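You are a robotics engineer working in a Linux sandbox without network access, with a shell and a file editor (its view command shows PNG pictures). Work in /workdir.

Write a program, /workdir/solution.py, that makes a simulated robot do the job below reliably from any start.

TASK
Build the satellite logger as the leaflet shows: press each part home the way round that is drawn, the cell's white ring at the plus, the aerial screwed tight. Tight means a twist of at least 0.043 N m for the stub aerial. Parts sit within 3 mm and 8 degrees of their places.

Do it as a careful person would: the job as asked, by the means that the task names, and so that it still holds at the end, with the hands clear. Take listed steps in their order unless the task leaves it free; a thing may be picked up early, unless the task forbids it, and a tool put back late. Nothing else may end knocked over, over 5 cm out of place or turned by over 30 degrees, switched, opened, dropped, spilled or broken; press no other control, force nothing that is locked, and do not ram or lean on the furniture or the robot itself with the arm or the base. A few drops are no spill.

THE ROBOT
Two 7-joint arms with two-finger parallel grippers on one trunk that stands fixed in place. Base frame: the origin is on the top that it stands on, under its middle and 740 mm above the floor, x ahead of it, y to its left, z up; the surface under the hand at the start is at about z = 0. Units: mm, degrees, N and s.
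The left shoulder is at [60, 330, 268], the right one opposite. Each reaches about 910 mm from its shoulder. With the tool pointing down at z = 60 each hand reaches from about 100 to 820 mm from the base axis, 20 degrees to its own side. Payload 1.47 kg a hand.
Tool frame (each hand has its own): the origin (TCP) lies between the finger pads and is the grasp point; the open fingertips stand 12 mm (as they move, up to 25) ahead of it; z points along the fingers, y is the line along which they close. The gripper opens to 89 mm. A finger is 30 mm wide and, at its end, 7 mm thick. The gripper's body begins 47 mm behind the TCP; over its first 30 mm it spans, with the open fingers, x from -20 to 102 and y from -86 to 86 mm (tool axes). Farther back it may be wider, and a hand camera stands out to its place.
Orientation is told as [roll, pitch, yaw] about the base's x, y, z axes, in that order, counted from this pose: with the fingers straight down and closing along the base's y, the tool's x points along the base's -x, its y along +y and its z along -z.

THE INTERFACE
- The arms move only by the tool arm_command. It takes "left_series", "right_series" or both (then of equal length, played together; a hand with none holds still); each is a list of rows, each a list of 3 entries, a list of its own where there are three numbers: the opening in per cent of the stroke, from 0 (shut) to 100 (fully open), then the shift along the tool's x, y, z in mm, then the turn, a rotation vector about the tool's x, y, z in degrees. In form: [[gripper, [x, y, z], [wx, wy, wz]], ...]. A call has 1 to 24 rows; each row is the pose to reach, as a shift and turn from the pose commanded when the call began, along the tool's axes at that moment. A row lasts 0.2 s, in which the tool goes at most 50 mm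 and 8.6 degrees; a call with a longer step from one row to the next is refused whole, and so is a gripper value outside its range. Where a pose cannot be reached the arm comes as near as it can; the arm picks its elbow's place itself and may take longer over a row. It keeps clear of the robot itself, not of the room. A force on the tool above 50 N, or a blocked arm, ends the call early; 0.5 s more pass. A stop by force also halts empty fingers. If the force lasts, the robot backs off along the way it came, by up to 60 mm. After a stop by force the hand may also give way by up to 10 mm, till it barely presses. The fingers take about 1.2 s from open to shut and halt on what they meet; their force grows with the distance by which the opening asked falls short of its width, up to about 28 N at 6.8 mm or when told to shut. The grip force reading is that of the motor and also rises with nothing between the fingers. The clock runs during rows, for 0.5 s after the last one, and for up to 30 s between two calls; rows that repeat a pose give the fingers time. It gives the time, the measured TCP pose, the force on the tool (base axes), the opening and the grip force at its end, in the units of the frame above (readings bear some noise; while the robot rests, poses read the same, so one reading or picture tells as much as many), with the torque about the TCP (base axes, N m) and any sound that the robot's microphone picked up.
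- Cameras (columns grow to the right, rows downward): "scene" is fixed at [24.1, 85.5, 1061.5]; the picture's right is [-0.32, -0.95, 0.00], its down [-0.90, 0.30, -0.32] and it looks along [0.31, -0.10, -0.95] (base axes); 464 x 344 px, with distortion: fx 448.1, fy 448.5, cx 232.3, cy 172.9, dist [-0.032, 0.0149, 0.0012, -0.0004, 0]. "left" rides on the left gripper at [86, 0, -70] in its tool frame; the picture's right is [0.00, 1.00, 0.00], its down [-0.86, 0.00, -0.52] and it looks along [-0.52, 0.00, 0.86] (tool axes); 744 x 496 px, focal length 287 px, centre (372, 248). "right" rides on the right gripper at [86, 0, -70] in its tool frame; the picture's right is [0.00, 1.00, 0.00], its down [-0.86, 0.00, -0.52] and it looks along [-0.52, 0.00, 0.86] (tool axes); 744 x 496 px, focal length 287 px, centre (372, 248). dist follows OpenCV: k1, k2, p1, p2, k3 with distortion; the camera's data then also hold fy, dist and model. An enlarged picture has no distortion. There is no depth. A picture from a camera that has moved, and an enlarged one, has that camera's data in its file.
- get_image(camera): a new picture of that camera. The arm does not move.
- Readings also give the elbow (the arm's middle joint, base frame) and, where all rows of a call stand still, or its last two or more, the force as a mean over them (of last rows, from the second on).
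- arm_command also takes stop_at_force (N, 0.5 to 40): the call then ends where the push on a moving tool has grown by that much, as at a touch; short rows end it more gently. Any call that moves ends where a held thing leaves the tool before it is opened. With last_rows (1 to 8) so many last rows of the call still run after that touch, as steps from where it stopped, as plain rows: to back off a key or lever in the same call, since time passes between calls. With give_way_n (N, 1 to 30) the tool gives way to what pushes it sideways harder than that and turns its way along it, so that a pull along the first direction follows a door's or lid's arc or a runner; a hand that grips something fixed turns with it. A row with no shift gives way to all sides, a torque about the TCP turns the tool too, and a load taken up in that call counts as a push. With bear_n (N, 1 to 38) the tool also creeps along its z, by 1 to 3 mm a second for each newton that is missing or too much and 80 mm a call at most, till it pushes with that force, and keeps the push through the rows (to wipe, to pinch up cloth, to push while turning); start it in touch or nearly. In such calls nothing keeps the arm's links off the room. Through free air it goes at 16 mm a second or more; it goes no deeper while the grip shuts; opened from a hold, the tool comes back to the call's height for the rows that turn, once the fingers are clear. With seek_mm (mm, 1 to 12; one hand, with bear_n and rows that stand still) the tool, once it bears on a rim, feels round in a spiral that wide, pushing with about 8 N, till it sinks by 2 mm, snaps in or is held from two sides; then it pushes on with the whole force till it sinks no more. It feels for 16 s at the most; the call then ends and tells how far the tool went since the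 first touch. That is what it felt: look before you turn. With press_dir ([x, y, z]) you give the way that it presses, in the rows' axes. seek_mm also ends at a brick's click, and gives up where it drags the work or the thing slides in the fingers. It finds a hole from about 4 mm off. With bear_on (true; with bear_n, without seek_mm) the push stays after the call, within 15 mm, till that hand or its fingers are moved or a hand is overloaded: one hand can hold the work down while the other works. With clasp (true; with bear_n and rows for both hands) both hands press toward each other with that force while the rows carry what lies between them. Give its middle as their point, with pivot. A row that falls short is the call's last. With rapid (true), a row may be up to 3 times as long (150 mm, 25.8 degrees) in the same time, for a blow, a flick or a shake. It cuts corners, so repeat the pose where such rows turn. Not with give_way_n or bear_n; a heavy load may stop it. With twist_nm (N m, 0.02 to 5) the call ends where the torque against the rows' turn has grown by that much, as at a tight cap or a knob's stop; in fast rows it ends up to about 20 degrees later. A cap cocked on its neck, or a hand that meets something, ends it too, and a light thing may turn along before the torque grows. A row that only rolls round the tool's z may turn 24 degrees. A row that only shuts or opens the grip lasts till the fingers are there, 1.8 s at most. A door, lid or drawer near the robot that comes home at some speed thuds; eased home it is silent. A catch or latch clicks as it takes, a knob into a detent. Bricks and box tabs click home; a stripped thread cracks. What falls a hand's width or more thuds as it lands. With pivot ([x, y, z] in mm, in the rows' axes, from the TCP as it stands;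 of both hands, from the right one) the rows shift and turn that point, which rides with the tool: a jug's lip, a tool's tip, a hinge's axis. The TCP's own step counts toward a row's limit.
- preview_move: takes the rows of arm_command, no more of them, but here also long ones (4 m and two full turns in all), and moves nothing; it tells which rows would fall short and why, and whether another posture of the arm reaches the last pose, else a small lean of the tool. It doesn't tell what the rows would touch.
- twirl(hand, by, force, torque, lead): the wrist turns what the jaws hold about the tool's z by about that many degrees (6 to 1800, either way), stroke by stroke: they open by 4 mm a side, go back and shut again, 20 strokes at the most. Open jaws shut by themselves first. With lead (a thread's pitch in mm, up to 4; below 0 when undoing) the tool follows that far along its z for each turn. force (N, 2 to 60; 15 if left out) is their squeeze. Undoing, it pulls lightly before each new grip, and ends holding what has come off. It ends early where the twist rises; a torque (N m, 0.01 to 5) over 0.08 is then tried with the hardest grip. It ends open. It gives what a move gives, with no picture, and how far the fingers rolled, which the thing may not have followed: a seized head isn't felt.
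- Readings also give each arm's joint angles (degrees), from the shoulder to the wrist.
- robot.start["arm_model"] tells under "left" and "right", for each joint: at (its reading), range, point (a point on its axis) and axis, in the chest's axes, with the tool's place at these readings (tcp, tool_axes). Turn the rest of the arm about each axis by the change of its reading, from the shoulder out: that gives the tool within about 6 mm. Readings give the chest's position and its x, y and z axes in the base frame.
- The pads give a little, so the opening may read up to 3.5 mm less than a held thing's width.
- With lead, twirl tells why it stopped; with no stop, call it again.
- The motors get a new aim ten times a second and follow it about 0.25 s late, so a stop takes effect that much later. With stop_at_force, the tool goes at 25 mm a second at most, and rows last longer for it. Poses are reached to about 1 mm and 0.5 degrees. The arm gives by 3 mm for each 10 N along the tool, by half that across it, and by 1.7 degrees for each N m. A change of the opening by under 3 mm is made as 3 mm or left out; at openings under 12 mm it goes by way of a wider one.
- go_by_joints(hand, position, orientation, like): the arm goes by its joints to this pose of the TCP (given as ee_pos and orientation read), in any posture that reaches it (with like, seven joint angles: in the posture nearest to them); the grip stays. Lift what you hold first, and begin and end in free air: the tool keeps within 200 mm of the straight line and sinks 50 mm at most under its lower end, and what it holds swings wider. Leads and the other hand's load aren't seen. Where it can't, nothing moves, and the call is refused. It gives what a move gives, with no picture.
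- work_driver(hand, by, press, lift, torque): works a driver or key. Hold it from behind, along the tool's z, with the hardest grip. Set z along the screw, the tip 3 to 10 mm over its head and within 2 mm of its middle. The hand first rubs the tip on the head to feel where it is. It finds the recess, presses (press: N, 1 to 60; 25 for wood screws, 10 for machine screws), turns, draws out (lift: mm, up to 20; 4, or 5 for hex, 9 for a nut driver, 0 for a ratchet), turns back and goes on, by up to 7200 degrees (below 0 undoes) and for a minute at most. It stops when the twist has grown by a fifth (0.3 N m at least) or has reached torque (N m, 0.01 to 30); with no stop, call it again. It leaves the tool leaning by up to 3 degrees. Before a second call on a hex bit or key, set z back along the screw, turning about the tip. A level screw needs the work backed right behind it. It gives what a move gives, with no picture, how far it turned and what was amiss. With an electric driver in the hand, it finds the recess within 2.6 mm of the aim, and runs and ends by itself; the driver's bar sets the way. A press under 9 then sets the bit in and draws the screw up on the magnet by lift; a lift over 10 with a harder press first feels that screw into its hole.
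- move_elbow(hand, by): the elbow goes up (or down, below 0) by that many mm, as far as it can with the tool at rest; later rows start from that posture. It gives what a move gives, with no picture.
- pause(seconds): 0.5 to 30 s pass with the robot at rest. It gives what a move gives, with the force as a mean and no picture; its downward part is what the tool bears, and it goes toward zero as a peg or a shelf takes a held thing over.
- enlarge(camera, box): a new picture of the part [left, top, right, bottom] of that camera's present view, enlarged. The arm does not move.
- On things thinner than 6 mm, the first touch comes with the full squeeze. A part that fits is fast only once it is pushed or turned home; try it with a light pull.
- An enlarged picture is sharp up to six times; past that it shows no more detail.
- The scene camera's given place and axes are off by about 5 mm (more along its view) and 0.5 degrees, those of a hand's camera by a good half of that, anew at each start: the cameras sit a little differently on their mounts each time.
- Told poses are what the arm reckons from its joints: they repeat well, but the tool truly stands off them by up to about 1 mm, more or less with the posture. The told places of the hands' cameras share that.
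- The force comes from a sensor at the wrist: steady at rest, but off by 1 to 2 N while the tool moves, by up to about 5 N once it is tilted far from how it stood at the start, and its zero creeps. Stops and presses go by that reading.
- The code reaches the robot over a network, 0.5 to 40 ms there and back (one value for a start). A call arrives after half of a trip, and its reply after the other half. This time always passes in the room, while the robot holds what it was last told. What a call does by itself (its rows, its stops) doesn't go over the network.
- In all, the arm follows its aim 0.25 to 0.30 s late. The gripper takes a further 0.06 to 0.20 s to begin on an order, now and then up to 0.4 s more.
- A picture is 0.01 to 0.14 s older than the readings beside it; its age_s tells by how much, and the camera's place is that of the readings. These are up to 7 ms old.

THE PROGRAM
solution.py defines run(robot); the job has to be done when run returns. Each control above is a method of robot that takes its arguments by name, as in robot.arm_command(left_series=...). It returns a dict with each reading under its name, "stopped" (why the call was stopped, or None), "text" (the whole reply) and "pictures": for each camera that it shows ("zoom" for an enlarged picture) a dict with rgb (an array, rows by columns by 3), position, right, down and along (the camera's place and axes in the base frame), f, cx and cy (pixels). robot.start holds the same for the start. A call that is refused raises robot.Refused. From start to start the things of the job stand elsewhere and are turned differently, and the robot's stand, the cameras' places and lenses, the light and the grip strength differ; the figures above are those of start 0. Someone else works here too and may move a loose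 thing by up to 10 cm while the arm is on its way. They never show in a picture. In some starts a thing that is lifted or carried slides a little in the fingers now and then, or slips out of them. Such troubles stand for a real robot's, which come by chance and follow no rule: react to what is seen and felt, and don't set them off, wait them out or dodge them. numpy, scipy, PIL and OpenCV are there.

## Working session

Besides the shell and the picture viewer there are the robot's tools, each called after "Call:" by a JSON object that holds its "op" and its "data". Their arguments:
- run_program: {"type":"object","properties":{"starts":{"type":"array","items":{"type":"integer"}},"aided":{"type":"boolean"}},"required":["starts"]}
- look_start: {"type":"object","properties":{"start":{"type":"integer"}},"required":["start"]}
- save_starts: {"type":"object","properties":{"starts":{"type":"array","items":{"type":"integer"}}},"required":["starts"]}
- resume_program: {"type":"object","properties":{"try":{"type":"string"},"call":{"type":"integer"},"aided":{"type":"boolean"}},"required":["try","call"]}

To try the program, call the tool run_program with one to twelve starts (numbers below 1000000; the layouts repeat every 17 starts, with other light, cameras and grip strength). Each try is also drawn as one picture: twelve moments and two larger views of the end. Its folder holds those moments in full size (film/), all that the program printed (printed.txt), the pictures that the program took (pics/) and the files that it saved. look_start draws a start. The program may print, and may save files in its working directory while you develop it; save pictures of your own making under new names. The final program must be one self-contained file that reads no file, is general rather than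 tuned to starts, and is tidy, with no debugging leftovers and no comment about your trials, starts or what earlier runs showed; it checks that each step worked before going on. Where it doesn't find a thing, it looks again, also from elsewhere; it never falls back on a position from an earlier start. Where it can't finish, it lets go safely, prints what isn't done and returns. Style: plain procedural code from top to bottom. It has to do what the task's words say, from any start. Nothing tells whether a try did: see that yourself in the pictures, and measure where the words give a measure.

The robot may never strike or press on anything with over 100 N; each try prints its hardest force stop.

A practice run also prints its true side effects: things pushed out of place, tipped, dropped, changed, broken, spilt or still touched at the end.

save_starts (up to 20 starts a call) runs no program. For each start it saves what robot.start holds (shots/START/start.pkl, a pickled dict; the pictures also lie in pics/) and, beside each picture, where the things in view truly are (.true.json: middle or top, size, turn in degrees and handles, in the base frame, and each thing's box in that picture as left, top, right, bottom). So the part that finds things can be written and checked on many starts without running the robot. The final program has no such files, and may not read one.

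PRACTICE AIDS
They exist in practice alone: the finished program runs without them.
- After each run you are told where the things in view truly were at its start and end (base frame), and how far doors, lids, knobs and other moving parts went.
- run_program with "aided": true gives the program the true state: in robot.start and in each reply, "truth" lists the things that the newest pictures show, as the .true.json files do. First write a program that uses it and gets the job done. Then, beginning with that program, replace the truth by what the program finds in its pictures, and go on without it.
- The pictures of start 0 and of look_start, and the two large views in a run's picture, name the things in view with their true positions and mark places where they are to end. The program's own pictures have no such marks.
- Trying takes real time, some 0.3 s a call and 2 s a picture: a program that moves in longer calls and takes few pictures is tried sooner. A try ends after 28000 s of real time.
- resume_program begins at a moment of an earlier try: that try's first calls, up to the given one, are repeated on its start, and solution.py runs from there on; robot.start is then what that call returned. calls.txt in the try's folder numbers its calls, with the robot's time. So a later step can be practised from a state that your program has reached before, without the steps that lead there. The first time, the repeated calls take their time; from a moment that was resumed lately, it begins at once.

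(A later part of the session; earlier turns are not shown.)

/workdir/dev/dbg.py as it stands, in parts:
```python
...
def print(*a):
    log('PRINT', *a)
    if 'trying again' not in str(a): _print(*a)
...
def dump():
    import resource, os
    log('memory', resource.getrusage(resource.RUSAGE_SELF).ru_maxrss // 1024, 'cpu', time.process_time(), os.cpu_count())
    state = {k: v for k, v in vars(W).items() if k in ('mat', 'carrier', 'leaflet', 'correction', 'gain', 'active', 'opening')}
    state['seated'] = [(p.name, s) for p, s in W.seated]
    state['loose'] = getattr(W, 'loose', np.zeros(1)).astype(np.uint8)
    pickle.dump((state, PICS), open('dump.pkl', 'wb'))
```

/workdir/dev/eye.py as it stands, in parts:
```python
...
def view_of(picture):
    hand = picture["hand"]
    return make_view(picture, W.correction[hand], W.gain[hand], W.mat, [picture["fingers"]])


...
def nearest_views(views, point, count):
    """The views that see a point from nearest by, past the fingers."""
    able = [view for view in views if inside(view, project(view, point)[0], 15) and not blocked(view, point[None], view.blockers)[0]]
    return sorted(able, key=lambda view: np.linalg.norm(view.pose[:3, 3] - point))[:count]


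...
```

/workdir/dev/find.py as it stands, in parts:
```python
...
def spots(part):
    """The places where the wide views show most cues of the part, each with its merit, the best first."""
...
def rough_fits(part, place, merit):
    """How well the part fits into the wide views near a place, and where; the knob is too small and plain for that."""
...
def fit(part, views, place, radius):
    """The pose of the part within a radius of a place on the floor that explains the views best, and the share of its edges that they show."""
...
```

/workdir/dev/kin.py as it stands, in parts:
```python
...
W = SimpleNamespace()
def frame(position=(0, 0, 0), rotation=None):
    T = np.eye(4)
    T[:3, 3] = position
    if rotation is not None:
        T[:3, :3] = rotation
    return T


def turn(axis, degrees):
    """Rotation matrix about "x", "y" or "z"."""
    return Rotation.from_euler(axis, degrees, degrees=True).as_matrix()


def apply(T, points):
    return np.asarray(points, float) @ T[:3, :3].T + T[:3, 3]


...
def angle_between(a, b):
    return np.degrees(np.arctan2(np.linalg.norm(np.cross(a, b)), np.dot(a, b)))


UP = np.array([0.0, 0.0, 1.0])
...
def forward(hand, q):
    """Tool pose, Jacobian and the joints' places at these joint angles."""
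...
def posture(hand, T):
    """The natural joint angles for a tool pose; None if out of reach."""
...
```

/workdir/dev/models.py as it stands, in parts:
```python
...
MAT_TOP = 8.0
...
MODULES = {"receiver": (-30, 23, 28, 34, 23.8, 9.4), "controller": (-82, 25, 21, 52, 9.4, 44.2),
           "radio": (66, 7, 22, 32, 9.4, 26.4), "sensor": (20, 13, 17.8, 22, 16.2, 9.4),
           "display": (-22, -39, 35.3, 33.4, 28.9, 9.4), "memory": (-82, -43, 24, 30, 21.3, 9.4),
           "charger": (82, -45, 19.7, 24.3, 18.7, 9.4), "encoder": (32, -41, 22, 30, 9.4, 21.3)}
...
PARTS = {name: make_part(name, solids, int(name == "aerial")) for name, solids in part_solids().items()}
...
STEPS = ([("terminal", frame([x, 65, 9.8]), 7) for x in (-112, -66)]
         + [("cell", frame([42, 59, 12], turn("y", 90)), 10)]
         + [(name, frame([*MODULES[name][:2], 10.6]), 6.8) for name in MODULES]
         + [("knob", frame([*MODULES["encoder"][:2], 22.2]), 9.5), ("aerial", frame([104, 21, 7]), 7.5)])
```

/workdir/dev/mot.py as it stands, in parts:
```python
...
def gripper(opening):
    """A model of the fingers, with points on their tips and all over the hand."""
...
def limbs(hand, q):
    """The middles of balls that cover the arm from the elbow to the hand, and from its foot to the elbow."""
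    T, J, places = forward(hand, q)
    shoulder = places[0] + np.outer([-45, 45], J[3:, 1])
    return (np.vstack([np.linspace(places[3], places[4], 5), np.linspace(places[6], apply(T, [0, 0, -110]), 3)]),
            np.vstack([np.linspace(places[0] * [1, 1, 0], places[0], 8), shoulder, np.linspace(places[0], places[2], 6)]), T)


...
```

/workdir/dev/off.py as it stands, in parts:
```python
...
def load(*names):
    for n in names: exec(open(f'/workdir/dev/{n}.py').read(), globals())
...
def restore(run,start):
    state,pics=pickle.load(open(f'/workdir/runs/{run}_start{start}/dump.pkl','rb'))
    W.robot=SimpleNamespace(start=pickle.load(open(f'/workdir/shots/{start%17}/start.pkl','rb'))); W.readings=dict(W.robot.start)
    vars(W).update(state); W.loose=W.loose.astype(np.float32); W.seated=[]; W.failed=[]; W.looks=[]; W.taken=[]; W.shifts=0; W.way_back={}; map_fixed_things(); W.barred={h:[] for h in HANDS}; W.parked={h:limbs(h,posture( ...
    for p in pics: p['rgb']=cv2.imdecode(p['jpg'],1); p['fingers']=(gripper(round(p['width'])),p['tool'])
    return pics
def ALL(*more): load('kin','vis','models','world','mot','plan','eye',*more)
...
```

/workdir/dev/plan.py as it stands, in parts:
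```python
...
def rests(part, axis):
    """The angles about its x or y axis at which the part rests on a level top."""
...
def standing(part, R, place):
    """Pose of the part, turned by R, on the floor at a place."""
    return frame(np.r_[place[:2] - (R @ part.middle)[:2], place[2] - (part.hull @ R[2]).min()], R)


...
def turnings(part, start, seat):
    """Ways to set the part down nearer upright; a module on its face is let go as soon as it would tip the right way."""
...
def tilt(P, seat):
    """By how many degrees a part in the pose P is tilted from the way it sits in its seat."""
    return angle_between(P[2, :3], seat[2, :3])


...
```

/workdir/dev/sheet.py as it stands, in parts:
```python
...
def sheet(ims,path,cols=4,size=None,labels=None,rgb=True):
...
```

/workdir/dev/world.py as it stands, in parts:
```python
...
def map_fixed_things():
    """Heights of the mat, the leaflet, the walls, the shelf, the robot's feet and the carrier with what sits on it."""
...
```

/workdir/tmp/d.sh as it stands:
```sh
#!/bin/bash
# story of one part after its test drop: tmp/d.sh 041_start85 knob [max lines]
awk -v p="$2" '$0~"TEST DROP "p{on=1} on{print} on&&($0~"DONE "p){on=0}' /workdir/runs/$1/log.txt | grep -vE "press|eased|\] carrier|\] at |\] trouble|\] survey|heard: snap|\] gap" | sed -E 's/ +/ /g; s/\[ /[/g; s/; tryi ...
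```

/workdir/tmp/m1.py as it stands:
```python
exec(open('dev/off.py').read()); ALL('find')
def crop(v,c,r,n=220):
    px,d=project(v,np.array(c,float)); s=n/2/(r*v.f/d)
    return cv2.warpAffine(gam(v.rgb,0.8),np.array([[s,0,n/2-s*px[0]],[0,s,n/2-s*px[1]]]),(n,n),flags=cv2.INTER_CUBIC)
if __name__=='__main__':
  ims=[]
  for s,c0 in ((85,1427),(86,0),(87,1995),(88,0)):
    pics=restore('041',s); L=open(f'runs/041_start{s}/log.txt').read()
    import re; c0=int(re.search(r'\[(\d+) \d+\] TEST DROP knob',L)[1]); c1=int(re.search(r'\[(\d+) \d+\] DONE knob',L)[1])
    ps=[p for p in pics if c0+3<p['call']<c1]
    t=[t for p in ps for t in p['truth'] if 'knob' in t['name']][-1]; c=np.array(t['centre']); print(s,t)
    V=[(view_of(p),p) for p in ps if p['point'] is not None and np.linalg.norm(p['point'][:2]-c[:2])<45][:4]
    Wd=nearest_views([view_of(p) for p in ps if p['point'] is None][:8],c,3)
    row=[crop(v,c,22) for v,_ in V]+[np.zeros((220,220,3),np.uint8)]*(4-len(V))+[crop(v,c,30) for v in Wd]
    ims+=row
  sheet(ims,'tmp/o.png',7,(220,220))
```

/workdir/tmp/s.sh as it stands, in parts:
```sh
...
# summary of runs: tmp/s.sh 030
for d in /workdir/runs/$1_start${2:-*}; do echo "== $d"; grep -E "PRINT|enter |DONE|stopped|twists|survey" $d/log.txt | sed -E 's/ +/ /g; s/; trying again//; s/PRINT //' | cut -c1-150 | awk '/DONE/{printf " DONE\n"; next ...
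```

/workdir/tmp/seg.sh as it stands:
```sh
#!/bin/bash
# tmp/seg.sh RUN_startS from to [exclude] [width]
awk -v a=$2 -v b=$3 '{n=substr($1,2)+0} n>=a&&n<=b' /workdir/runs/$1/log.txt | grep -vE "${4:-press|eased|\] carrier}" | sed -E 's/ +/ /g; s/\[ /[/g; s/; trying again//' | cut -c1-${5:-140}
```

```bash
cd /workdir && tmp/d.sh 041_start87 terminal 24; echo; tmp/d.sh 041_start87 aerial 16
```

```text
199 TEST DROP terminal [281.52 89.76 130. ] over carrier True
201 terminal: test drop
212 inspect terminal [281.6 90.2 129.9] [273.69 81.62 35.02] share 0.47 0.83 tilt 172.89
250 inspect terminal [403.02 145.81 15.9 ] [402.47 143.79 13.92] share 0.82 0.89 tilt 90.19
250 plan terminal left turn 10.95 lean 30.19 to tilt 0.0 [332.99 154. 20.95]
257 pre [-1.1 -0. -0.1 0.6 -0.1 -0.1] 0.3
257 terminal: it no longer lies where it was
270 inspect terminal [402.47 143.79 13.92] [403.71 144.02 14.1 ] share 0.83 0.89 tilt 90.22
270 plan terminal left turn 10.75 lean 30.23 to tilt 0.0 [332.99 154. 20.95]
274 pre [-0.3 0. -0.2 0.6 -0.1 -0.1] 0.3
274 terminal: it no longer lies where it was
288 inspect terminal [403.71 144.02 14.1 ] [403.65 143.91 14.54] share 0.81 0.97 tilt 90.88
288 plan terminal left turn 10.63 lean 30.89 to tilt 0.0 [332.99 154. 20.95]
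293 pre [-0.2 0.2 0.6 0.7 -0.1 -0.2] 0.32
293 terminal: it no longer lies where it was
307 inspect terminal [403.65 143.91 14.54] [403.98 143.96 14.02] share 0.86 0.93 tilt 90.33
307 plan terminal left turn 10.82 lean 30.33 to tilt 0.0 [332.99 154. 20.95]
312 pre [-0.2 0. -0.3 0.6 -0. -0.1] 0.3
312 terminal: it no longer lies where it was
325 inspect terminal [403.98 143.96 14.02] [403.91 144.08 14.59] share 0.82 0.89 tilt 90.37
325 plan terminal left turn 10.57 lean 30.37 to tilt 0.0 [332.99 154. 20.95]
329 pre [0.1 0.4 1.2 0.7 -0. -0.2] 0.3
329 terminal: it no longer lies where it was
342 inspect terminal [403.91 144.08 14.59] [403.62 143.95 14.39] share 0.8 0.89 tilt 89.85

2317 TEST DROP aerial [359.98 -183.46 130. ] over carrier False
2319 aerial: test drop
2333 inspect aerial [359.6 -183.2 130.3] [389.5 -189.64 27.59] share 0.09 0.49 tilt 15.13
2371 inspect aerial [247.82 208.32 12.94] [250.03 208.23 11.95] share 0.36 0.59 tilt 87.62
2385 inspect aerial [327.32 -284.17 34.09] [327.17 -282.44 34.65] share 0.4 -0.16 tilt 9.55
2394 inspect aerial [482.84 -13.12 29.44] [480.55 5.17 29.15] share 0.29 0.57 tilt 86.92
2403 inspect aerial [468.78 86.35 24.99] [474.52 52.35 29.23] share 0.32 0.53 tilt 91.37
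2441 inspect aerial [247.61 207.35 10.84] [257.25 208.93 12.76] share 0.33 0.6 tilt 98.86
2452 inspect aerial [329.74 -279.33 34.03] [321.7 -279.4 34.79] share 0.4 -0.21 tilt 9.46
2463 inspect aerial [430.73 264. 13.68] [423.15 267.7 0.66] share 0.38 -0.39 tilt 14.33
2471 inspect aerial [481.86 -8.85 29.91] [479.8 17.28 23.36] share 0.14 0.2 tilt 75.77
2480 inspect aerial [480.33 14.33 40.87] [475.64 47.03 26.79] share 0.21 0.55 tilt 85.77
2489 inspect aerial [386.48 -48.2 44.83] [357.69 -19.62 43.89] share 0.14 0.51 tilt 92.54
2530 inspect aerial [249. 208.61 13.09] [247.57 206.51 12.95] share 0.35 0.62 tilt 91.2
2542 inspect aerial [331.43 -287.02 32.74] [321.5 -279.73 34.78] share 0.4 -0.23 tilt 8.58
2554 inspect aerial [424. 268.85 15.45] [422.05 266.27 17.48] share 0.42 -0.38 tilt 15.56
```

```bash
cd /workdir && cat > tmp/m2.py <<'EOF'
exec(open('dev/off.py').read()); ALL('find')
def log(*a): pass
pics=restore('041',86); W.loose[:]=0; W.active='left'
def poses(part):
    out=[]
    for axis in (0,1):
        for a in rests(part,axis): out.append((axis,round(a)))
    return out
for name in MODULES:
    part=PARTS[name]; print(name,poses(part))
    a=max(rests(part,0),key=abs)
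    P=standing(part,turn('z',30)@turn('x',a),np.array([386,210,8.]))
    seat=W.carrier@frame()
    T=sorted(turnings(part,P,seat),key=lambda t:t.cost)
    print('   tilt',round(tilt(P,seat)),len(T),[(round(t.cost,1),round(tilt(t.goal,seat)),round(angle_between((P@t.grasp)[:3,2],-UP)),round(t.size),round(apply(t.goal,part.hull)[:,2].min(),1)) for t in T[:4]])
EOF
python3 tmp/m2.py | sed 's/np.float64//g'
```

```text
receiver [(0, 30), (0, 0), (0, -30), (0, -180), (1, 63), (1, 180), (1, -63), (1, 0)]
   tilt 180 21 [((12.8), 68, 65, 5, (14.1)), ((13.6), 68, 60, 5, (24.1)), ((13.9), 68, 60, 20, (26.2)), ((14.0), 68, 60, 20, (26.2))]
controller [(0, 0), (0, 176), (1, 46), (1, 180), (1, -46), (1, 0)]
   tilt 176 9 [((13.6), 68, 65, 40, (20.5)), ((inf), 60, 65, 40, (41.4)), ((inf), 60, 60, 40, (53.3)), ((inf), 60, 55, 40, (65.2))]
radio [(0, 0), (0, -59), (0, -180), (1, 45), (1, 180), (1, -45), (1, 0)]
   tilt 180 13 [((13.1), 68, 50, 22, (18.7)), ((13.2), 68, 65, 22, (19.8)), ((14.5), 68, 60, 22, (31.8)), ((15.6), 68, 60, 5, (30.4))]
sensor [(0, 45), (0, 0), (0, -45), (0, -180), (1, 71), (1, 180), (1, -71), (1, 0)]
   tilt 180 26 [((12.8), 71, 65, 5, (13.1)), ((13.1), 71, 45, 5, (17.0)), ((13.4), 68, 65, 5, (18.4)), ((13.9), 71, 60, 5, (24.2))]
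display [(0, 30), (0, 0), (0, -30), (0, -180), (1, 180), (1, 0)]
   tilt 180 9 [((12.1), 68, 65, 5, (10.7)), ((13.9), 68, 60, 25, (26.5)), ((14.9), 60, 65, 5, (32.2)), ((inf), 60, 60, 25, (47.4))]
memory [(0, 34), (0, 0), (0, -34), (0, -180), (1, 67), (1, 180), (1, -67), (1, 0)]
   tilt 180 28 [((13.0), 68, 65, 5, (15.9)), ((13.2), 67, 65, 5, (17.5)), ((13.3), 68, 50, 5, (16.0)), ((13.4), 67, 50, 5, (16.2))]
charger [(0, 41), (0, 0), (0, -41), (0, -175), (1, 73), (1, 180), (1, -73), (1, 0)]
   tilt 175 25 [((12.2), 73, 65, 5, (11.3)), ((12.7), 68, 45, 14, (15.7)), ((12.8), 73, 45, 5, (15.4)), ((13.0), 73, 50, 5, (13.9))]
encoder [(0, 52), (0, 0), (0, -52), (0, -119), (0, 119), (1, 45), (1, 110), (1, 180), (1, -110), (1, -45), (1, 0)]
   tilt 119 37 [((5.5), 52, 4, 22, (0.0)), ((5.6), 52, 9, 22, (0.0)), ((5.6), 52, 29, 22, (0.0)), ((5.6), 52, 29, 22, (0.0))]
```

```bash
cd /workdir && cat > tmp/m3.py <<'EOF'
exec(open('tmp/m1.py').read().split("if __name__")[0])
def log(*a): pass
pics=restore('041',87); W.seated=[(PARTS[n],s) for n,s,_ in STEPS[:12]]; map_fixed_things()
ps=[p for p in pics if p['call']>2333 and p['point'] is None][:8]; W.views=[view_of(p) for p in ps]
c=np.array([393,-150,14.]); part=PARTS['aerial']
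S=[h for h in spots(part) if h[0][2]<=MAT_TOP]
for i,(p,m) in enumerate(S[:24]): print(i,p,round(m,2),'<<<'*int(np.linalg.norm(p-c)<30),[ (round(a,2),b) for a,b in rough_fits(part,p,m)] if np.linalg.norm(p-c)<30 or i<3 else '')
sheet([crop(v,c,60,300) for v in nearest_views(W.views,c,4)],'tmp/o.png',4,(300,300))
EOF
python3 tmp/m3.py | sed 's/np.float64//g'; for s in 86 87; do python3 - <<EOF
import pickle
st,pics=pickle.load(open('runs/041_start$s/dump.pkl','rb')); last=None
for p in pics:
    for t in p['truth']:
        if 'leaflet' in t['name'] and (t['centre'],t['yaw'])!=last: last=(t['centre'],t['yaw']); print($s,p['call'],last)
EOF
done
```

```text
0 [ 324. -213.    8.] 0.94  [((0.6), array([ 324.56, -209.94,   21.76])), ((0.62), array([ 327.48, -209.91,   31.07]))]
1 [ 324. -143.    8.] 0.94  [((0.55), array([ 323.75, -135.62,   22.52])), ((0.67), array([ 327.13, -143.94,   32.13]))]
2 [254. 277.   8.] 0.88  [((0.67), array([249.61, 273.11,   7.68])), ((0.56), array([257.71, 279.73,  29.08]))]
3 [254. 347.   8.] 0.87  
4 [ 254. -213.    8.] 0.85  
5 [ 254. -143.    8.] 0.83  
6 [334. 277.   8.] 0.82  
7 [334. 348.   8.] 0.82  
8 [ 400. -187.    8.] 0.8  
9 [249. 207.   8.] 0.8  
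10 [ 388. -153.    8.] 0.78 <<< [((0.57), array([ 384.84, -174.81,    6.18])), ((0.72), array([ 398.  , -187.45,   31.02]))]
11 [334. 207.   8.] 0.77  
12 [ 319. -280.    8.] 0.68  
13 [429. 267.   8.] 0.51  
14 [414. 275.   8.] 0.5  
15 [118. 291.   0.] 0.35  
16 [ 447. -468.    0.] 0.3  
17 [ 445. -437.    0.] 0.29  
18 [ 119. -366.    0.] 0.28  
19 [409. 142.   8.] 0.24  
20 [135. -22.   0.] 0.24  
21 [ 428. -396.    0.] 0.22  
22 [480. 381.   0.] 0.21  
23 [ 214. -270.    8.] 0.21  
86 9 ([621.0, 123.0, 133.0], -90.0)
86 330 ([626.0, 132.0, 133.0], -98.0)
86 1691 ([627.0, 132.0, 133.0], -97.0)
86 2421 ([630.0, 131.0, 133.0], -97.0)
87 9 ([621.0, 18.0, 133.0], -89.0)
87 2113 ([630.0, 19.0, 133.0], -90.0)
87 2580 ([632.0, 20.0, 133.0], -91.0)
```

View /workdir/tmp/o.png

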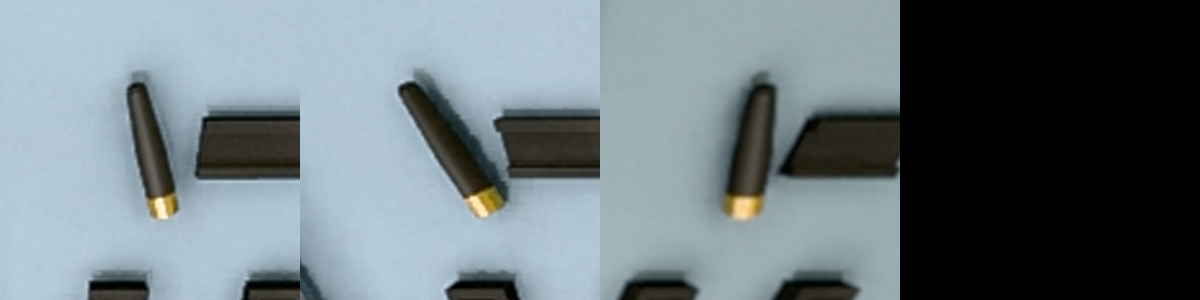

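```bash
cd /workdir && for s in 86 87; do python3 - <<EOF
import pickle, numpy as np
st,pics=pickle.load(open('runs/041_start$s/dump.pkl','rb')); last=None; prev=0
for i,p in enumerate(pics):
    for t in p['truth']:
        if 'leaflet' in t['name']:
            if last and (t['centre'],t['yaw'])!=last: print($s,'between',prev,p['call'],t['centre'],t['yaw'])
            last=(t['centre'],t['yaw']); prev=p['call']
EOF
grep survey runs/041_start$s/log.txt | sed -E 's/ +/ /g' | cut -c1-120; done; tmp/seg.sh 041_start86 60 335 "press|eased|carrier|gap|\] at " 130 | head -50
```

```text
86 between 317 330 [626.0, 132.0, 133.0] -98.0
86 between 1686 1691 [627.0, 132.0, 133.0] -97.0
86 between 2389 2421 [630.0, 131.0, 133.0] -97.0
[56 104] survey [337.59 32.49 -0. ] [308.88 31.4 31.51] [523.69 132.32 0. ]
[220 394] survey [337.02 32.49 -0. ] [309.47 33.13 31.5 ] [521.93 112.69 0.01]
[541 924] survey [337.47 32.85 -0. ] [309.61 30.92 31.5 ] [503.68 132.5 0.01]
[802 1354] survey [337.71 32.68 -0. ] [309.51 33.02 31.5 ] [519.87 152.43 0.02]
[1440 2394] survey [337.18 32.41 -0. ] [310.09 32.52 31.5 ] [520.21 -7.44 0.01]
[2015 3308] survey [337.38 32.84 -0. ] [308.96 31.46 31.5 ] [523.31 -7.47 0.01]
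[2212 3630] survey [337.66 32.6 -0. ] [309.04 31.13 31.5 ] [502.65 -87.42 0. ]
[2288 3775] survey [337.3 32.35 -0. ] [309.04 31.13 31.5 ] [522.34 12.65 0.02]
[2377 3937] survey [337.61 32.82 -0.01] [309.04 31.13 31.5 ] [521.47 -27.62 0.02]
[2540 4234] survey [337.71 32.6 -0.01] [309.04 31.13 31.5 ] [510.61 -67.56 0.01]
87 between 2110 2113 [630.0, 19.0, 133.0] -90.0
87 between 2578 2580 [632.0, 20.0, 133.0] -91.0
[56 106] survey [337.41 32.61 -0. ] [346.58 24.36 31.5 ] [523.41 32.78 0. ]
[241 431] survey [337.03 32.89 -0. ] [346.65 24.79 31.5 ] [523.03 33. 0.01]
[686 1227] survey [337.37 33.1 -0. ] [346.57 24.51 31.5 ] [524.39 -6.79 0.01]
[804 1460] survey [337.55 32.56 -0. ] [347.05 24.7 31.5 ] [523.55 32.61 0.01]
[1467 2527] survey [337.32 32.69 -0.01] [347.39 24.36 31.5 ] [523.33 12.76 0.02]
[1724 2950] survey [337.51 32.96 -0.01] [347.49 24.5 31.5 ] [523.52 13. 0.03]
[2036 3458] survey [337.69 32.71 -0.01] [347.02 24.28 31.5 ] [523.69 32.74 0.02]
[2110 3601] survey [337.27 32.57 -0.01] [347.02 24.28 31.5 ] [523.28 12.63 0.03]
[2199 3762] survey [337.42 33.08 -0.01] [347.02 24.28 31.5 ] [532.43 13.22 0.04]
[2362 4058] survey [337.69 32.76 -0.01] [347.02 24.28 31.5 ] [532.71 12.93 0.04]
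[2431 4195] survey [337.22 32.82 -0.01] [347.02 24.28 31.5 ] [532.22 32.85 0.04]
[2517 4367] survey [337.42 33.08 -0.01] [347.02 24.28 31.5 ] [532.43 13.16 0.05]
[65 139] inspect terminal [474.68 -66.83 13.92] [475. -67.51 14.26] share 0.79 0.94 tilt 89.92
[65 139] plan terminal right turn 8.08 lean 54.92 to tilt 0.0 [437. 38.99 15.5 ]
[70 153] pre [0.8 -0.1 -0.2 0.5 -0.1 0.2] 0.85
[77 160] shut p [458.7 -77.2 36.7] f [-0.1 0.1 0.5] tq [-0.08, 0.07, 0.01] w 16.8 16.9
[79 163] REFUSED go_by_joints it found no way there; nothing moved {'position': array([448., 19., 170.]), 'like': array([29., 14.,
[79 163] REFUSED go_by_joints it found no way there; nothing moved {'position': array([502., -66., 111.]), 'like': array([32., 8.,
[84 172] held [2.2 -0.1 0.6 -0. -4.3 0. ] mid [0.06 -0.08 -0.01] 0.63 plain 0.6
[93 182] down [-0.4 0.1 0.4 0. -0.3 0. ] p [448. 20.9 40.6] f [-0.3 -2. 2.9] tq [-0.02, 0.07, 0.06] w 16.8
[106 200] inspect terminal [437.4 39.17 19.91] [438. 37.87 19.4 ] share 0.89 0.88 tilt 0.32
[106 200] plan terminal left seat 0.87 lean 0.32 to tilt 0.1 [373.54 143.58 41.53]
[113 219] pre [-1.4 -0.5 0.2 0.1 -0.1 -0.2] 0.9
[120 226] shut p [438.3 39. 42.3] f [0.3 -0.1 0.2] tq [0.01, 0.04, 0.0] w 12.8 12.8
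[125 232] held [-0.2 -0.6 -0. -0. 0. 0. ] mid [-0.16 -0.62 -0. ] 0.6 plain 0.6
[139 245] ! arm_command None heard: snap
[140 246] enter terminal (0, 0) early -5.96 left -0.2 True
[143 248] DONE terminal
[154 274] inspect terminal [322.16 410.4 15.25] [320.04 412.88 15.17] share 0.49 0.21 tilt 102.96
[166 296] inspect terminal [204.23 -293.48 14.26] [206.99 -293.54 14.68] share 0.78 0.85 tilt 89.21
[166 296] plan terminal right turn 8.08 lean 29.22 to tilt 0.0 [423. -134.01 15.5 ]
[171 308] pre [0.2 0. -0.4 0.5 -0.2 0.4] 0.86
[174 313] shut p [221. -284.6 39.6] f [0.6 0.1 0.3] tq [-0.01, 0.08, 0.0] w 17.2 16.9
[180 323] PRINT terminal: test drop
[180 323] trouble p [360.1 63.3 129.6] f [0.3 0.2 0.2] tq [-0.01, 0.05, 0.0] w 0.0
[191 340] inspect terminal [360.1 63.3 129.6] [373.2 97.04 40.13] share 0.42 0.84 tilt 172.33
[220 394] survey [337.02 32.49 -0. ] [309.47 33.13 31.5 ] [521.93 112.69 0.01]
[229 426] inspect terminal [320.78 411.61 17.6 ] [318.38 412.42 13.4 ] share 0.52 0.33 tilt 103.6
[240 446] inspect terminal [176.89 -81.04 5.85] [178.32 -80.96 9.53] share 0.37 -0.13 tilt 162.14
[249 466] inspect terminal [241.4 42.87 38.32] [242.64 42.42 40.78] share 0.74 0.98 tilt 179.34
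[249 466] plan terminal left turn 18.31 lean 25.57 to tilt 90.0 [385.98 213.44 16.45]
[256 485] pre [0.9 1.2 -0. -0.3 0.6 0.3] 0.73
[263 492] shut p [225. 50.3 60.6] f [1.5 0. 0.3] tq [-0.01, 0.22, -0.03] w 12.8 12.8
[268 502] held [-3.3 -0.2 -0. -0. 0. -0. ] mid [-3.32 -0.17 -0. ] 0.68 plain 0.68
[280 514] down [-2.1 -0.2 -0.3 -0.2 0.1 0. ] p [393.4 226.2 35.6] f [0.2 0.4 2.3] tq [-0.07, 0.07, -0.06] w 12.8
[293 531] inspect terminal [384.29 210.17 14.31] [383.91 209.78 16.15] share 0.83 0.88 tilt 90.24
[293 531] plan terminal left turn 7.36 lean 25.24 to tilt 0.0 [385.99 210. 15.5 ]
[297 541] pre [0. -0.3 0.5 0.1 0.5 -0.1] 0.87
[303 548] shut p [376.6 196.5 39.5] f [1.2 0.1 0. ] tq [-0.03, 0.14, 0.06] w 13.3 12.8
[306 552] ! go_by_joints stopped (left hand): the held thing left the tool; the commanded pose is now the measured one 
[306 552] PRINT terminal: the arm did not get through
[306 552] trouble p [349.1 243.2 137.8] f [0.9 0. 0. ] tq [-0.04, 0.14, -0.01] w 0.0
[317 568] inspect terminal [349.1 243.2 137.8] [353.04 228.38 16.83] share 0.72 0.89 tilt 179.48
[317 568] plan terminal left turn 20.23 lean 64.55 to tilt 90.0 [363.99 206.04 16.49]
[320 581] ! arm_command stopped in row 3 (left hand): the arm was blocked (hand on something outside); the commanded pose is now t
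[320 581] PRINT terminal: the hand met something
[320 581] trouble p [399.9 244.2 55.7] f [0.5 -0.1 -0.8] tq [-0.06, 0.13, -0.02] w 21.6
```

```bash
cd /workdir && cat > tmp/m4.py <<'EOF'
exec(open('dev/off.py').read()); ALL('find')
def log(*a): pass
pics=restore('041',86); W.leaflet=frame([521.93,112.69,0],W.mat[:3,:3]); W.seated=[(PARTS[n],s) for n,s,_ in STEPS[:1]]; map_fixed_things(); W.loose[:]=0
V=[view_of(p) for p in pics if 306<p['call']<=317]; part=PARTS['terminal']
P,sh=fit(part,V,np.array([349,243,8.]),32); print(P,sh)
W.active='left'
T=sorted(turnings(part,P,W.carrier@STEPS[1][1]),key=lambda t:t.cost)
for t in T[:6]:
    G=P@t.grasp; q=posture(t.hand,G); o,i,_=limbs(t.hand,q)
    print(t.hand,round(t.cost,1),G[:3,3],G[:3,2],G[:3,0],q)
    if G[0,2]<-0.6: print(forward(t.hand,q)[2].round(0)); print(o.round(0), ((o[:,2]-(o[:,0]-522)*1.37)*0.59).round(0))
pics=restore('041',87)
for p in pics:
    if 2100<p['call']<2120 or 2570<p['call']<2584: print(p['call'],p['hand'],p['tool'][:3,3],p['tool'][:3,0],[t['centre'] for t in p['truth'] if 'leaflet' in t['name']])
EOF
python3 tmp/m4.py
```

```text
[[ -0.93  -0.37   0.01 353.  ]
 [ -0.37   0.93  -0.   228.39]
 [ -0.01  -0.    -1.    20.79]
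 [  0.     0.     0.     1.  ]] 0.7250700683651262
left 9.4 [373.38 236.57  34.73] [-0.84 -0.34 -0.43] [-0.4  -0.16  0.9 ] [   0.89   41.4    -0.    105.61   20.5    95.33 -168.1 ]
[[ 60. 330. 268.]
 [ 60. 330. 268.]
 [254. 327. 488.]
 [293. 326. 453.]
 [545. 322. 208.]
 [545. 322. 208.]
 [499. 287.  99.]]
[[293. 326. 453.]
 [356. 325. 392.]
 [419. 324. 330.]
 [482. 323. 269.]
 [545. 322. 208.]
 [499. 287.  99.]
 [482. 280.  91.]
 [466. 273.  82.]] [452. 365. 278. 191. 104.  77.  86.  94.]
left 10.4 [370.45 235.4   35.8 ] [-0.8  -0.32 -0.51] [-0.47 -0.18  0.86] [   1.74   36.68   -0.    110.7    20.18   89.94 -167.84]
[[ 60. 330. 268.]
 [ 60. 330. 268.]
 [235. 325. 503.]
 [277. 323. 472.]
 [527. 316. 225.]
 [527. 316. 225.]
 [490. 283. 112.]]
[[277. 323. 472.]
 [340. 322. 410.]
 [402. 320. 348.]
 [464. 318. 287.]
 [527. 316. 225.]
 [490. 283. 112.]
 [474. 277. 102.]
 [458. 271.  92.]] [476. 389. 302. 216. 129.  92.  98. 105.]
left 10.5 [365.68 233.52  38.87] [-0.65 -0.26 -0.71] [ 0.66  0.26 -0.7 ] [  4.73  23.44  -0.   124.6   19.14  74.14  13.93]
[[ 60. 330. 268.]
 [ 60. 330. 268.]
 [176. 320. 537.]
 [224. 316. 516.]
 [470. 296. 266.]
 [470. 296. 266.]
 [463. 273. 146.]]
[[224. 316. 516.]
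 [286. 311. 453.]
 [347. 306. 391.]
 [409. 301. 329.]
 [470. 296. 266.]
 [463. 273. 146.]
 [450. 268. 131.]
 [437. 262. 117.]] [545. 459. 372. 285. 199. 134. 136. 138.]
left 10.5 [361.9  232.02  38.88] [-0.38 -0.16 -0.91] [ 0.85  0.33 -0.42] [ 10.35   8.14   0.   141.77  16.45  52.28  19.35]
left 10.6 [364.72 233.14  39.01] [-0.59 -0.24 -0.77] [ 0.72  0.28 -0.64] [  5.93  19.39  -0.   128.96  18.68  68.81  14.88]
left 10.7 [368.07 234.46  36.92] [-0.76 -0.3  -0.58] [-0.54 -0.21  0.81] [   2.66   32.08   -0.    115.57   19.87   84.63 -167.42]
[[ 60. 330. 268.]
 [ 60. 330. 268.]
 [215. 323. 516.]
 [260. 321. 488.]
 [508. 309. 240.]
 [508. 309. 240.]
 [481. 280. 124.]]
[[260. 321. 488.]
 [322. 318. 426.]
 [384. 315. 364.]
 [446. 312. 302.]
 [508. 309. 240.]
 [481. 280. 124.]
 [466. 274. 112.]
 [451. 268. 101.]] [500. 413. 326. 240. 153. 106. 111. 117.]
2101 left [422.1 198.  275.4] [1.   0.   0.01] [[621.0, 18.0, 133.0]]
2104 left [422.4 447.7 275.3] [1. 0. 0.] []
2107 left [292.5 448.3 274.6] [ 1. -0.  0.] []
2110 left [272.  198.6 274.5] [ 1. -0.  0.] [[621.0, 18.0, 133.0]]
2113 left [507.6 192.7 147.6] [-0.  1.  0.] [[630.0, 19.0, 133.0]]
2116 left [427.8 269.6 148.4] [-0.  1.  0.] [[630.0, 19.0, 133.0]]
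2119 left [348.6 194.3 147. ] [-0.  1.  0.] [[630.0, 19.0, 133.0]]
2572 left [ 431.2 -192.7  148.2] [-0.5  -0.87  0.  ] [[630.0, 19.0, 133.0]]
2575 left [434.9 179.4 171.3] [-0.5  -0.87  0.  ] [[630.0, 19.0, 133.0]]
2578 left [466.6  72.5 171.3] [-0.5  -0.87  0.  ] [[630.0, 19.0, 133.0]]
2580 left [573.3  98.6 170.8] [-0.5  -0.87  0.  ] [[632.0, 20.0, 133.0]]
2583 left [361.8 202.  171.6] [-0.5  -0.87 -0.  ] [[632.0, 20.0, 133.0]]
```

```bash
cd /workdir && python3 - <<'EOF'
exec(open('dev/off.py').read()); ALL('find')
pics=restore('041',87)
print([t for t in pics[0]['truth'] if 'leaflet' in t['name']] or [t for p in pics[:9] for t in p['truth'] if 'leaflet' in t['name']][:1])
EOF
tmp/seg.sh 041_start87 2108 2121 xxx 200; ls runs/041_start87 runs/041_start87/film | head -30; grep -nE "^ *(211[0-4]|2579|2580)\b" runs/041_start87/calls.txt | cut -c1-260
```

```text
[{'name': 'leaflet', 'centre': [621.0, 18.0, 133.0], 'size': [420.0, 193.0, 265.0], 'yaw': -89.0, 'tilt': 0, 'foot_top_z': [0.0, 265.0]}]
[2110 3601] survey [337.27 32.57 -0.01] [347.02 24.28 31.5 ] [523.28 12.63 0.03]
[2119 3625] inspect knob [428. 262. 15.99] [436.76 259.57 21.84] share 0.31 0.04 tilt 92.34
runs/041_start87:
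calls.txt
dump.pkl
film
film.png
log.txt
pics
printed.txt
solution.py

runs/041_start87/film:
00_0s.png
01_72s.png
02_185s.png
03_477s.png
04_825s.png
05_1132s.png
06_1568s.png
07_2148s.png
08_2784s.png
09_3427s.png
10_4010s.png
11_4562s.png
2110:2110 3600.7 s get_image
2111:2111 3615.4 s go_by_joints
2112:2112 3617.9 s arm_command
2113:2113 3617.9 s enlarge
2114:2114 3619.1 s go_by_joints
2579:2579 4490.6 s go_by_joints
2580:2580 4490.7 s enlarge
```

View /workdir/runs/041_start86/film.png

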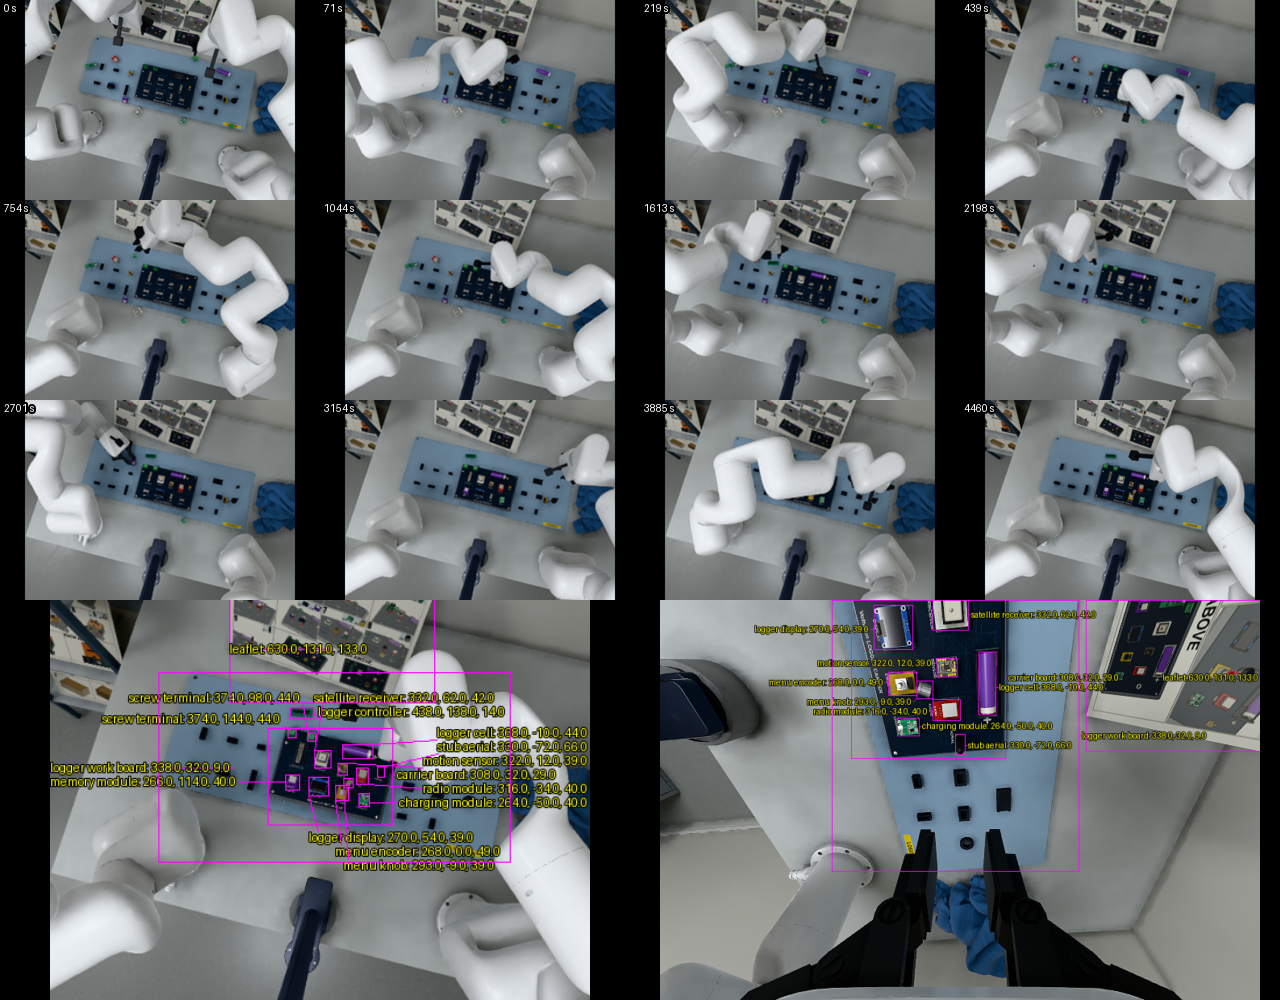

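```bash
cd /workdir && python3 - <<'EOF'
import pickle, glob, numpy as np
np.set_printoptions(suppress=True,precision=2,linewidth=170)
exec(open('dev/off.py').read()); ALL('find')
rows=[]
for d in sorted(sum([glob.glob(f'runs/{r}_start*') for r in ('034','038','039','040','041')],[])):
    try: st,pics=pickle.load(open(d+'/dump.pkl','rb'))
    except Exception: continue
    last=None; since=[]
    for p in pics:
        since.append(p)
        t=[t for t in p.get('truth',[]) if 'leaflet' in t['name']]
        if not t: continue
        t=t[0]; now=(t['centre'],t['yaw'])
        if last:
            L=frame([*last[0][:2],0],turn('z',last[1]+90))
            best=None
            for q in since:
                pts=apply(np.linalg.inv(L)@q['tool'],gripper(round(q['width'])).points); x=pts[:,0]+96.5
                m=np.abs(pts[:,1])<215
                if m.any():
                    dist=(pts[:,2]-1.37*x)*0.59; dist[~m]=999; k=dist.argmin()
                    if best is None or dist[k]<best[0]: best=(round(dist[k]),np.round([x[k],pts[k,1],pts[k,2]]),q['call'],round(x[m].max()))
            if best and (now!=last or best[0]<75): rows.append((best[0],d[5:],best[1:],'MOVED %s'%(np.array(now[0])-last[0]) if now!=last else ''))
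        last=now; since=[]
for r in sorted(rows,key=lambda r:r[0])[:40]+[r for r in rows if r[3]]: print(r)
EOF
```

```text
(3, '041_start88', (array([ 33., 197.,  50.]), 1347, 33), '')
(4, '038_start61', (array([  37., -155.,   58.]), 85, 64), '')
(5, '038_start58', (array([  29., -107.,   48.]), 81, 51), '')
(6, '038_start65', (array([ 45., -86.,  71.]), 238, 67), '')
(6, '041_start85', (array([ 21., -21.,  39.]), 752, 36), '')
(9, '038_start58', (array([15.,  2., 36.]), 166, 25), '')
(10, '038_start59', (array([ 22., 204.,  47.]), 101, 24), '')
(11, '039_start71', (array([  13., -206.,   37.]), 1004, 44), '')
(12, '038_start65', (array([ 13., -49.,  38.]), 87, 32), '')
(14, '041_start87', (array([133.,  48., 207.]), 2580, 135), 'MOVED [2. 1. 0.]')
(15, '038_start58', (array([116., -44., 184.]), 162, 116), '')
(15, '038_start59', (array([115., 210., 184.]), 132, 115), '')
(15, '038_start65', (array([ -1., -71.,  24.]), 203, 44), '')
(16, '038_start59', (array([115.,  89., 184.]), 788, 115), '')
(16, '041_start88', (array([35., 13., 75.]), 187, 46), '')
(18, '038_start59', (array([ 77.,  64., 135.]), 262, 117), 'MOVED [2. 0. 0.]')
(18, '039_start73', (array([  39., -133.,   84.]), 84, 48), '')
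(19, '040_start80', (array([ 19., 164.,  58.]), 105, 43), '')
(19, '040_start83', (array([  22., -211.,   62.]), 133, 26), '')
(20, '039_start71', (array([ 109., -113.,  184.]), 172, 109), '')
(20, '040_start81', (array([  2., 170.,  36.]), 159, 10), '')
(21, '038_start58', (array([108., -85., 183.]), 109, 108), '')
(22, '038_start58', (array([ 71.,  62., 135.]), 701, 113), '')
(22, '038_start61', (array([   7., -102.,   46.]), 95, 35), '')
(22, '039_start73', (array([ 108., -184.,  185.]), 248, 108), '')
(22, '040_start74', (array([ 72.,  73., 135.]), 118, 113), '')
(22, '040_start74', (array([  18., -136.,   62.]), 928, 43), '')
(22, '041_start87', (array([124.,  58., 207.]), 2471, 124), '')
(23, '038_start58', (array([  17., -179.,   62.]), 176, 43), '')
(23, '038_start61', (array([ 14., 120.,  58.]), 165, 36), '')
(23, '039_start72', (array([ 106., -198.,  183.]), 58, 106), '')
(23, '040_start81', (array([106.,  80., 184.]), 155, 106), '')
(24, '041_start87', (array([  16., -213.,   63.]), 108, 16), '')
(25, '038_start65', (array([103., 123., 183.]), 263, 104), '')
(25, '038_start65', (array([104., -43., 184.]), 753, 104), '')
(25, '039_start69', (array([  67., -180.,  135.]), 226, 109), '')
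(25, '041_start85', (array([103.,  54., 184.]), 100, 103), '')
(26, '038_start61', (array([ 34., -31.,  90.]), 734, 34), '')
(26, '038_start65', (array([  13., -147.,   62.]), 96, 39), '')
(26, '039_start68', (array([103.,  63., 184.]), 83, 103), '')
(18, '038_start59', (array([ 77.,  64., 135.]), 262, 117), 'MOVED [2. 0. 0.]')
(106, '040_start77', (array([  24., -162.,  212.]), 163, 32), 'MOVED [1. 0. 0.]')
(104, '041_start86', (array([  6.,  64., 184.]), 330, 6), 'MOVED [5. 9. 0.]')
(34, '041_start86', (array([ 92., -71., 183.]), 1691, 92), 'MOVED [1. 0. 0.]')
(32, '041_start86', (array([ 93., -72., 182.]), 2421, 94), 'MOVED [ 3. -1.  0.]')
(41, '041_start87', (array([ 83., 202., 184.]), 2113, 83), 'MOVED [9. 1. 0.]')
(14, '041_start87', (array([133.,  48., 207.]), 2580, 135), 'MOVED [2. 1. 0.]')
```

```bash
cd /workdir && python3 - <<'EOF'
import pickle, glob, numpy as np
exec(open('dev/off.py').read()); ALL('find')
rows=[]
for d in sorted(sum([glob.glob(f'runs/{r}_start*') for r in ('034','038','039','040','041')],[])):
    try: st,pics=pickle.load(open(d+'/dump.pkl','rb'))
    except Exception: continue
    last=None
    for i,p in enumerate(pics):
        t=[t for t in p.get('truth',[]) if 'leaflet' in t['name']]
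        if not t: continue
        t=t[0]; now=(t['centre'],t['yaw'])
        if last:
            L=frame([*last[0][:2],0],turn('z',last[1]+90)); T=np.linalg.inv(L)@p['tool']; x=T[0,3]+96.5
            d_=(T[2,3]-1.37*x)*0.59
            if T[2,2]<-0.98 and abs(T[1,3])<260 and T[2,3]>120 and (d_<112 or now!=last):
                rows.append((round(np.degrees(np.arctan2(T[0,1],T[0,0]))),round(d_),[round(x),round(T[1,3]),round(T[2,3])],p['hand'][0],d[5:],p['call'],'MOVED %s'%(np.array(now[0])-last[0]) if now!=last else ''))
        last=now
for r in sorted(rows): print(*r)
EOF
```

```text
-150 57 [38, 100, 148] l 038_start59 262 MOVED [2. 0. 0.]
-150 60 [33, 109, 147] l 040_start74 118 
-150 99 [-14, 123, 148] l 038_start59 547 
-149 83 [6, 11, 148] l 040_start80 281 
-148 68 [24, 186, 148] l 040_start81 247 
-148 98 [-13, 234, 148] l 040_start81 791 
-148 98 [-13, 235, 148] l 040_start81 569 
-148 101 [-16, 233, 148] l 040_start81 1007 
-148 108 [-26, 206, 148] l 040_start81 478 
-148 109 [-27, 206, 148] l 040_start81 634 
-148 110 [-28, 206, 148] l 040_start81 978 
-121 103 [-19, 190, 148] l 039_start68 342 
-121 105 [-21, 193, 148] l 041_start85 257 
-120 69 [40, 80, 171] l 041_start87 2580 MOVED [2. 1. 0.]
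-113 61 [32, -254, 148] r 041_start86 1848 
-91 72 [19, -62, 148] r 038_start58 162 
-91 82 [6, 45, 148] r 039_start68 83 
-91 82 [7, 36, 148] r 041_start85 100 
-91 95 [-10, -100, 148] r 039_start68 733 
-91 95 [-9, -101, 148] r 041_start85 1243 
-91 96 [-11, -103, 148] r 041_start85 1086 
-90 72 [18, 116, 148] l 038_start59 788 
-90 72 [19, 199, 148] l 038_start59 132 
-90 79 [28, 39, 171] l 041_start87 2471 
-90 82 [7, 104, 148] r 038_start65 263 
-90 91 [-4, -37, 148] r 041_start88 182 
-90 99 [-14, -164, 148] r 039_start71 888 
-90 103 [-2, 50, 172] l 041_start88 2006 
-89 86 [2, -136, 149] r 040_start77 761 
-89 102 [-19, -139, 148] l 040_start80 429 
-89 103 [-19, -80, 148] l 040_start80 191 
-88 80 [9, 104, 148] l 040_start81 155 
-88 83 [6, 226, 149] l 040_start81 81 
-88 110 [-28, -93, 148] l 040_start81 299 
-60 111 [-30, 106, 148] r 040_start74 266 
-29 108 [-25, -54, 149] r 040_start77 45 
-27 112 [-30, -83, 148] r 039_start73 45 
-1 65 [23, 244, 141] l 039_start70 902 
30 82 [1, -43, 140] r 038_start65 196 
30 103 [-25, -151, 140] r 038_start65 194 
31 146 [-72, -205, 148] r 040_start77 163 MOVED [1. 0. 0.]
58 102 [-18, -206, 148] r 038_start61 147 
60 98 [-13, -80, 148] l 038_start59 58 
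88 108 [-25, -215, 148] r 038_start61 915 
89 79 [10, -110, 148] r 038_start58 109 
89 80 [9, -224, 148] r 039_start72 58 
89 84 [3, -138, 147] r 041_start85 812 
89 93 [-7, -250, 148] r 041_start85 1150 
89 96 [-11, -236, 148] r 041_start85 1822 
89 98 [-14, 177, 148] l 041_start87 2113 MOVED [9. 1. 0.]
90 77 [12, -140, 148] r 039_start71 172 
90 82 [6, -251, 148] r 038_start59 1068 
90 82 [7, -24, 148] r 038_start65 753 
90 85 [2, -180, 148] r 040_start74 996 
90 87 [0, -178, 148] r 040_start74 340 
90 88 [0, -181, 148] r 040_start74 231 
90 92 [-6, -234, 148] r 038_start65 833 
90 161 [-91, 38, 148] l 041_start86 330 MOVED [5. 9. 0.]
91 84 [5, 154, 148] l 040_start80 349 
92 110 [-28, 200, 148] l 040_start81 404 
93 79 [10, -169, 149] r 039_start73 248 
97 90 [-4, -64, 146] r 041_start86 2421 MOVED [ 3. -1.  0.]
98 92 [-6, -65, 147] l 041_start86 1691 MOVED [1. 0. 0.]
119 81 [8, -191, 148] r 039_start68 761 
120 103 [-20, -127, 148] r 039_start71 105 
120 105 [-22, 159, 148] r 038_start65 438 
149 61 [32, 27, 148] r 038_start58 701 
150 63 [29, -216, 147] r 039_start69 226 
150 66 [26, -148, 148] r 038_start59 994 
150 110 [-28, -51, 148] r 041_start88 1601 
158 69 [22, -253, 147] r 041_start86 506 
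179 101 [-17, 0, 148] r 039_start72 154 
179 103 [-20, -159, 148] r 039_start72 158 
```

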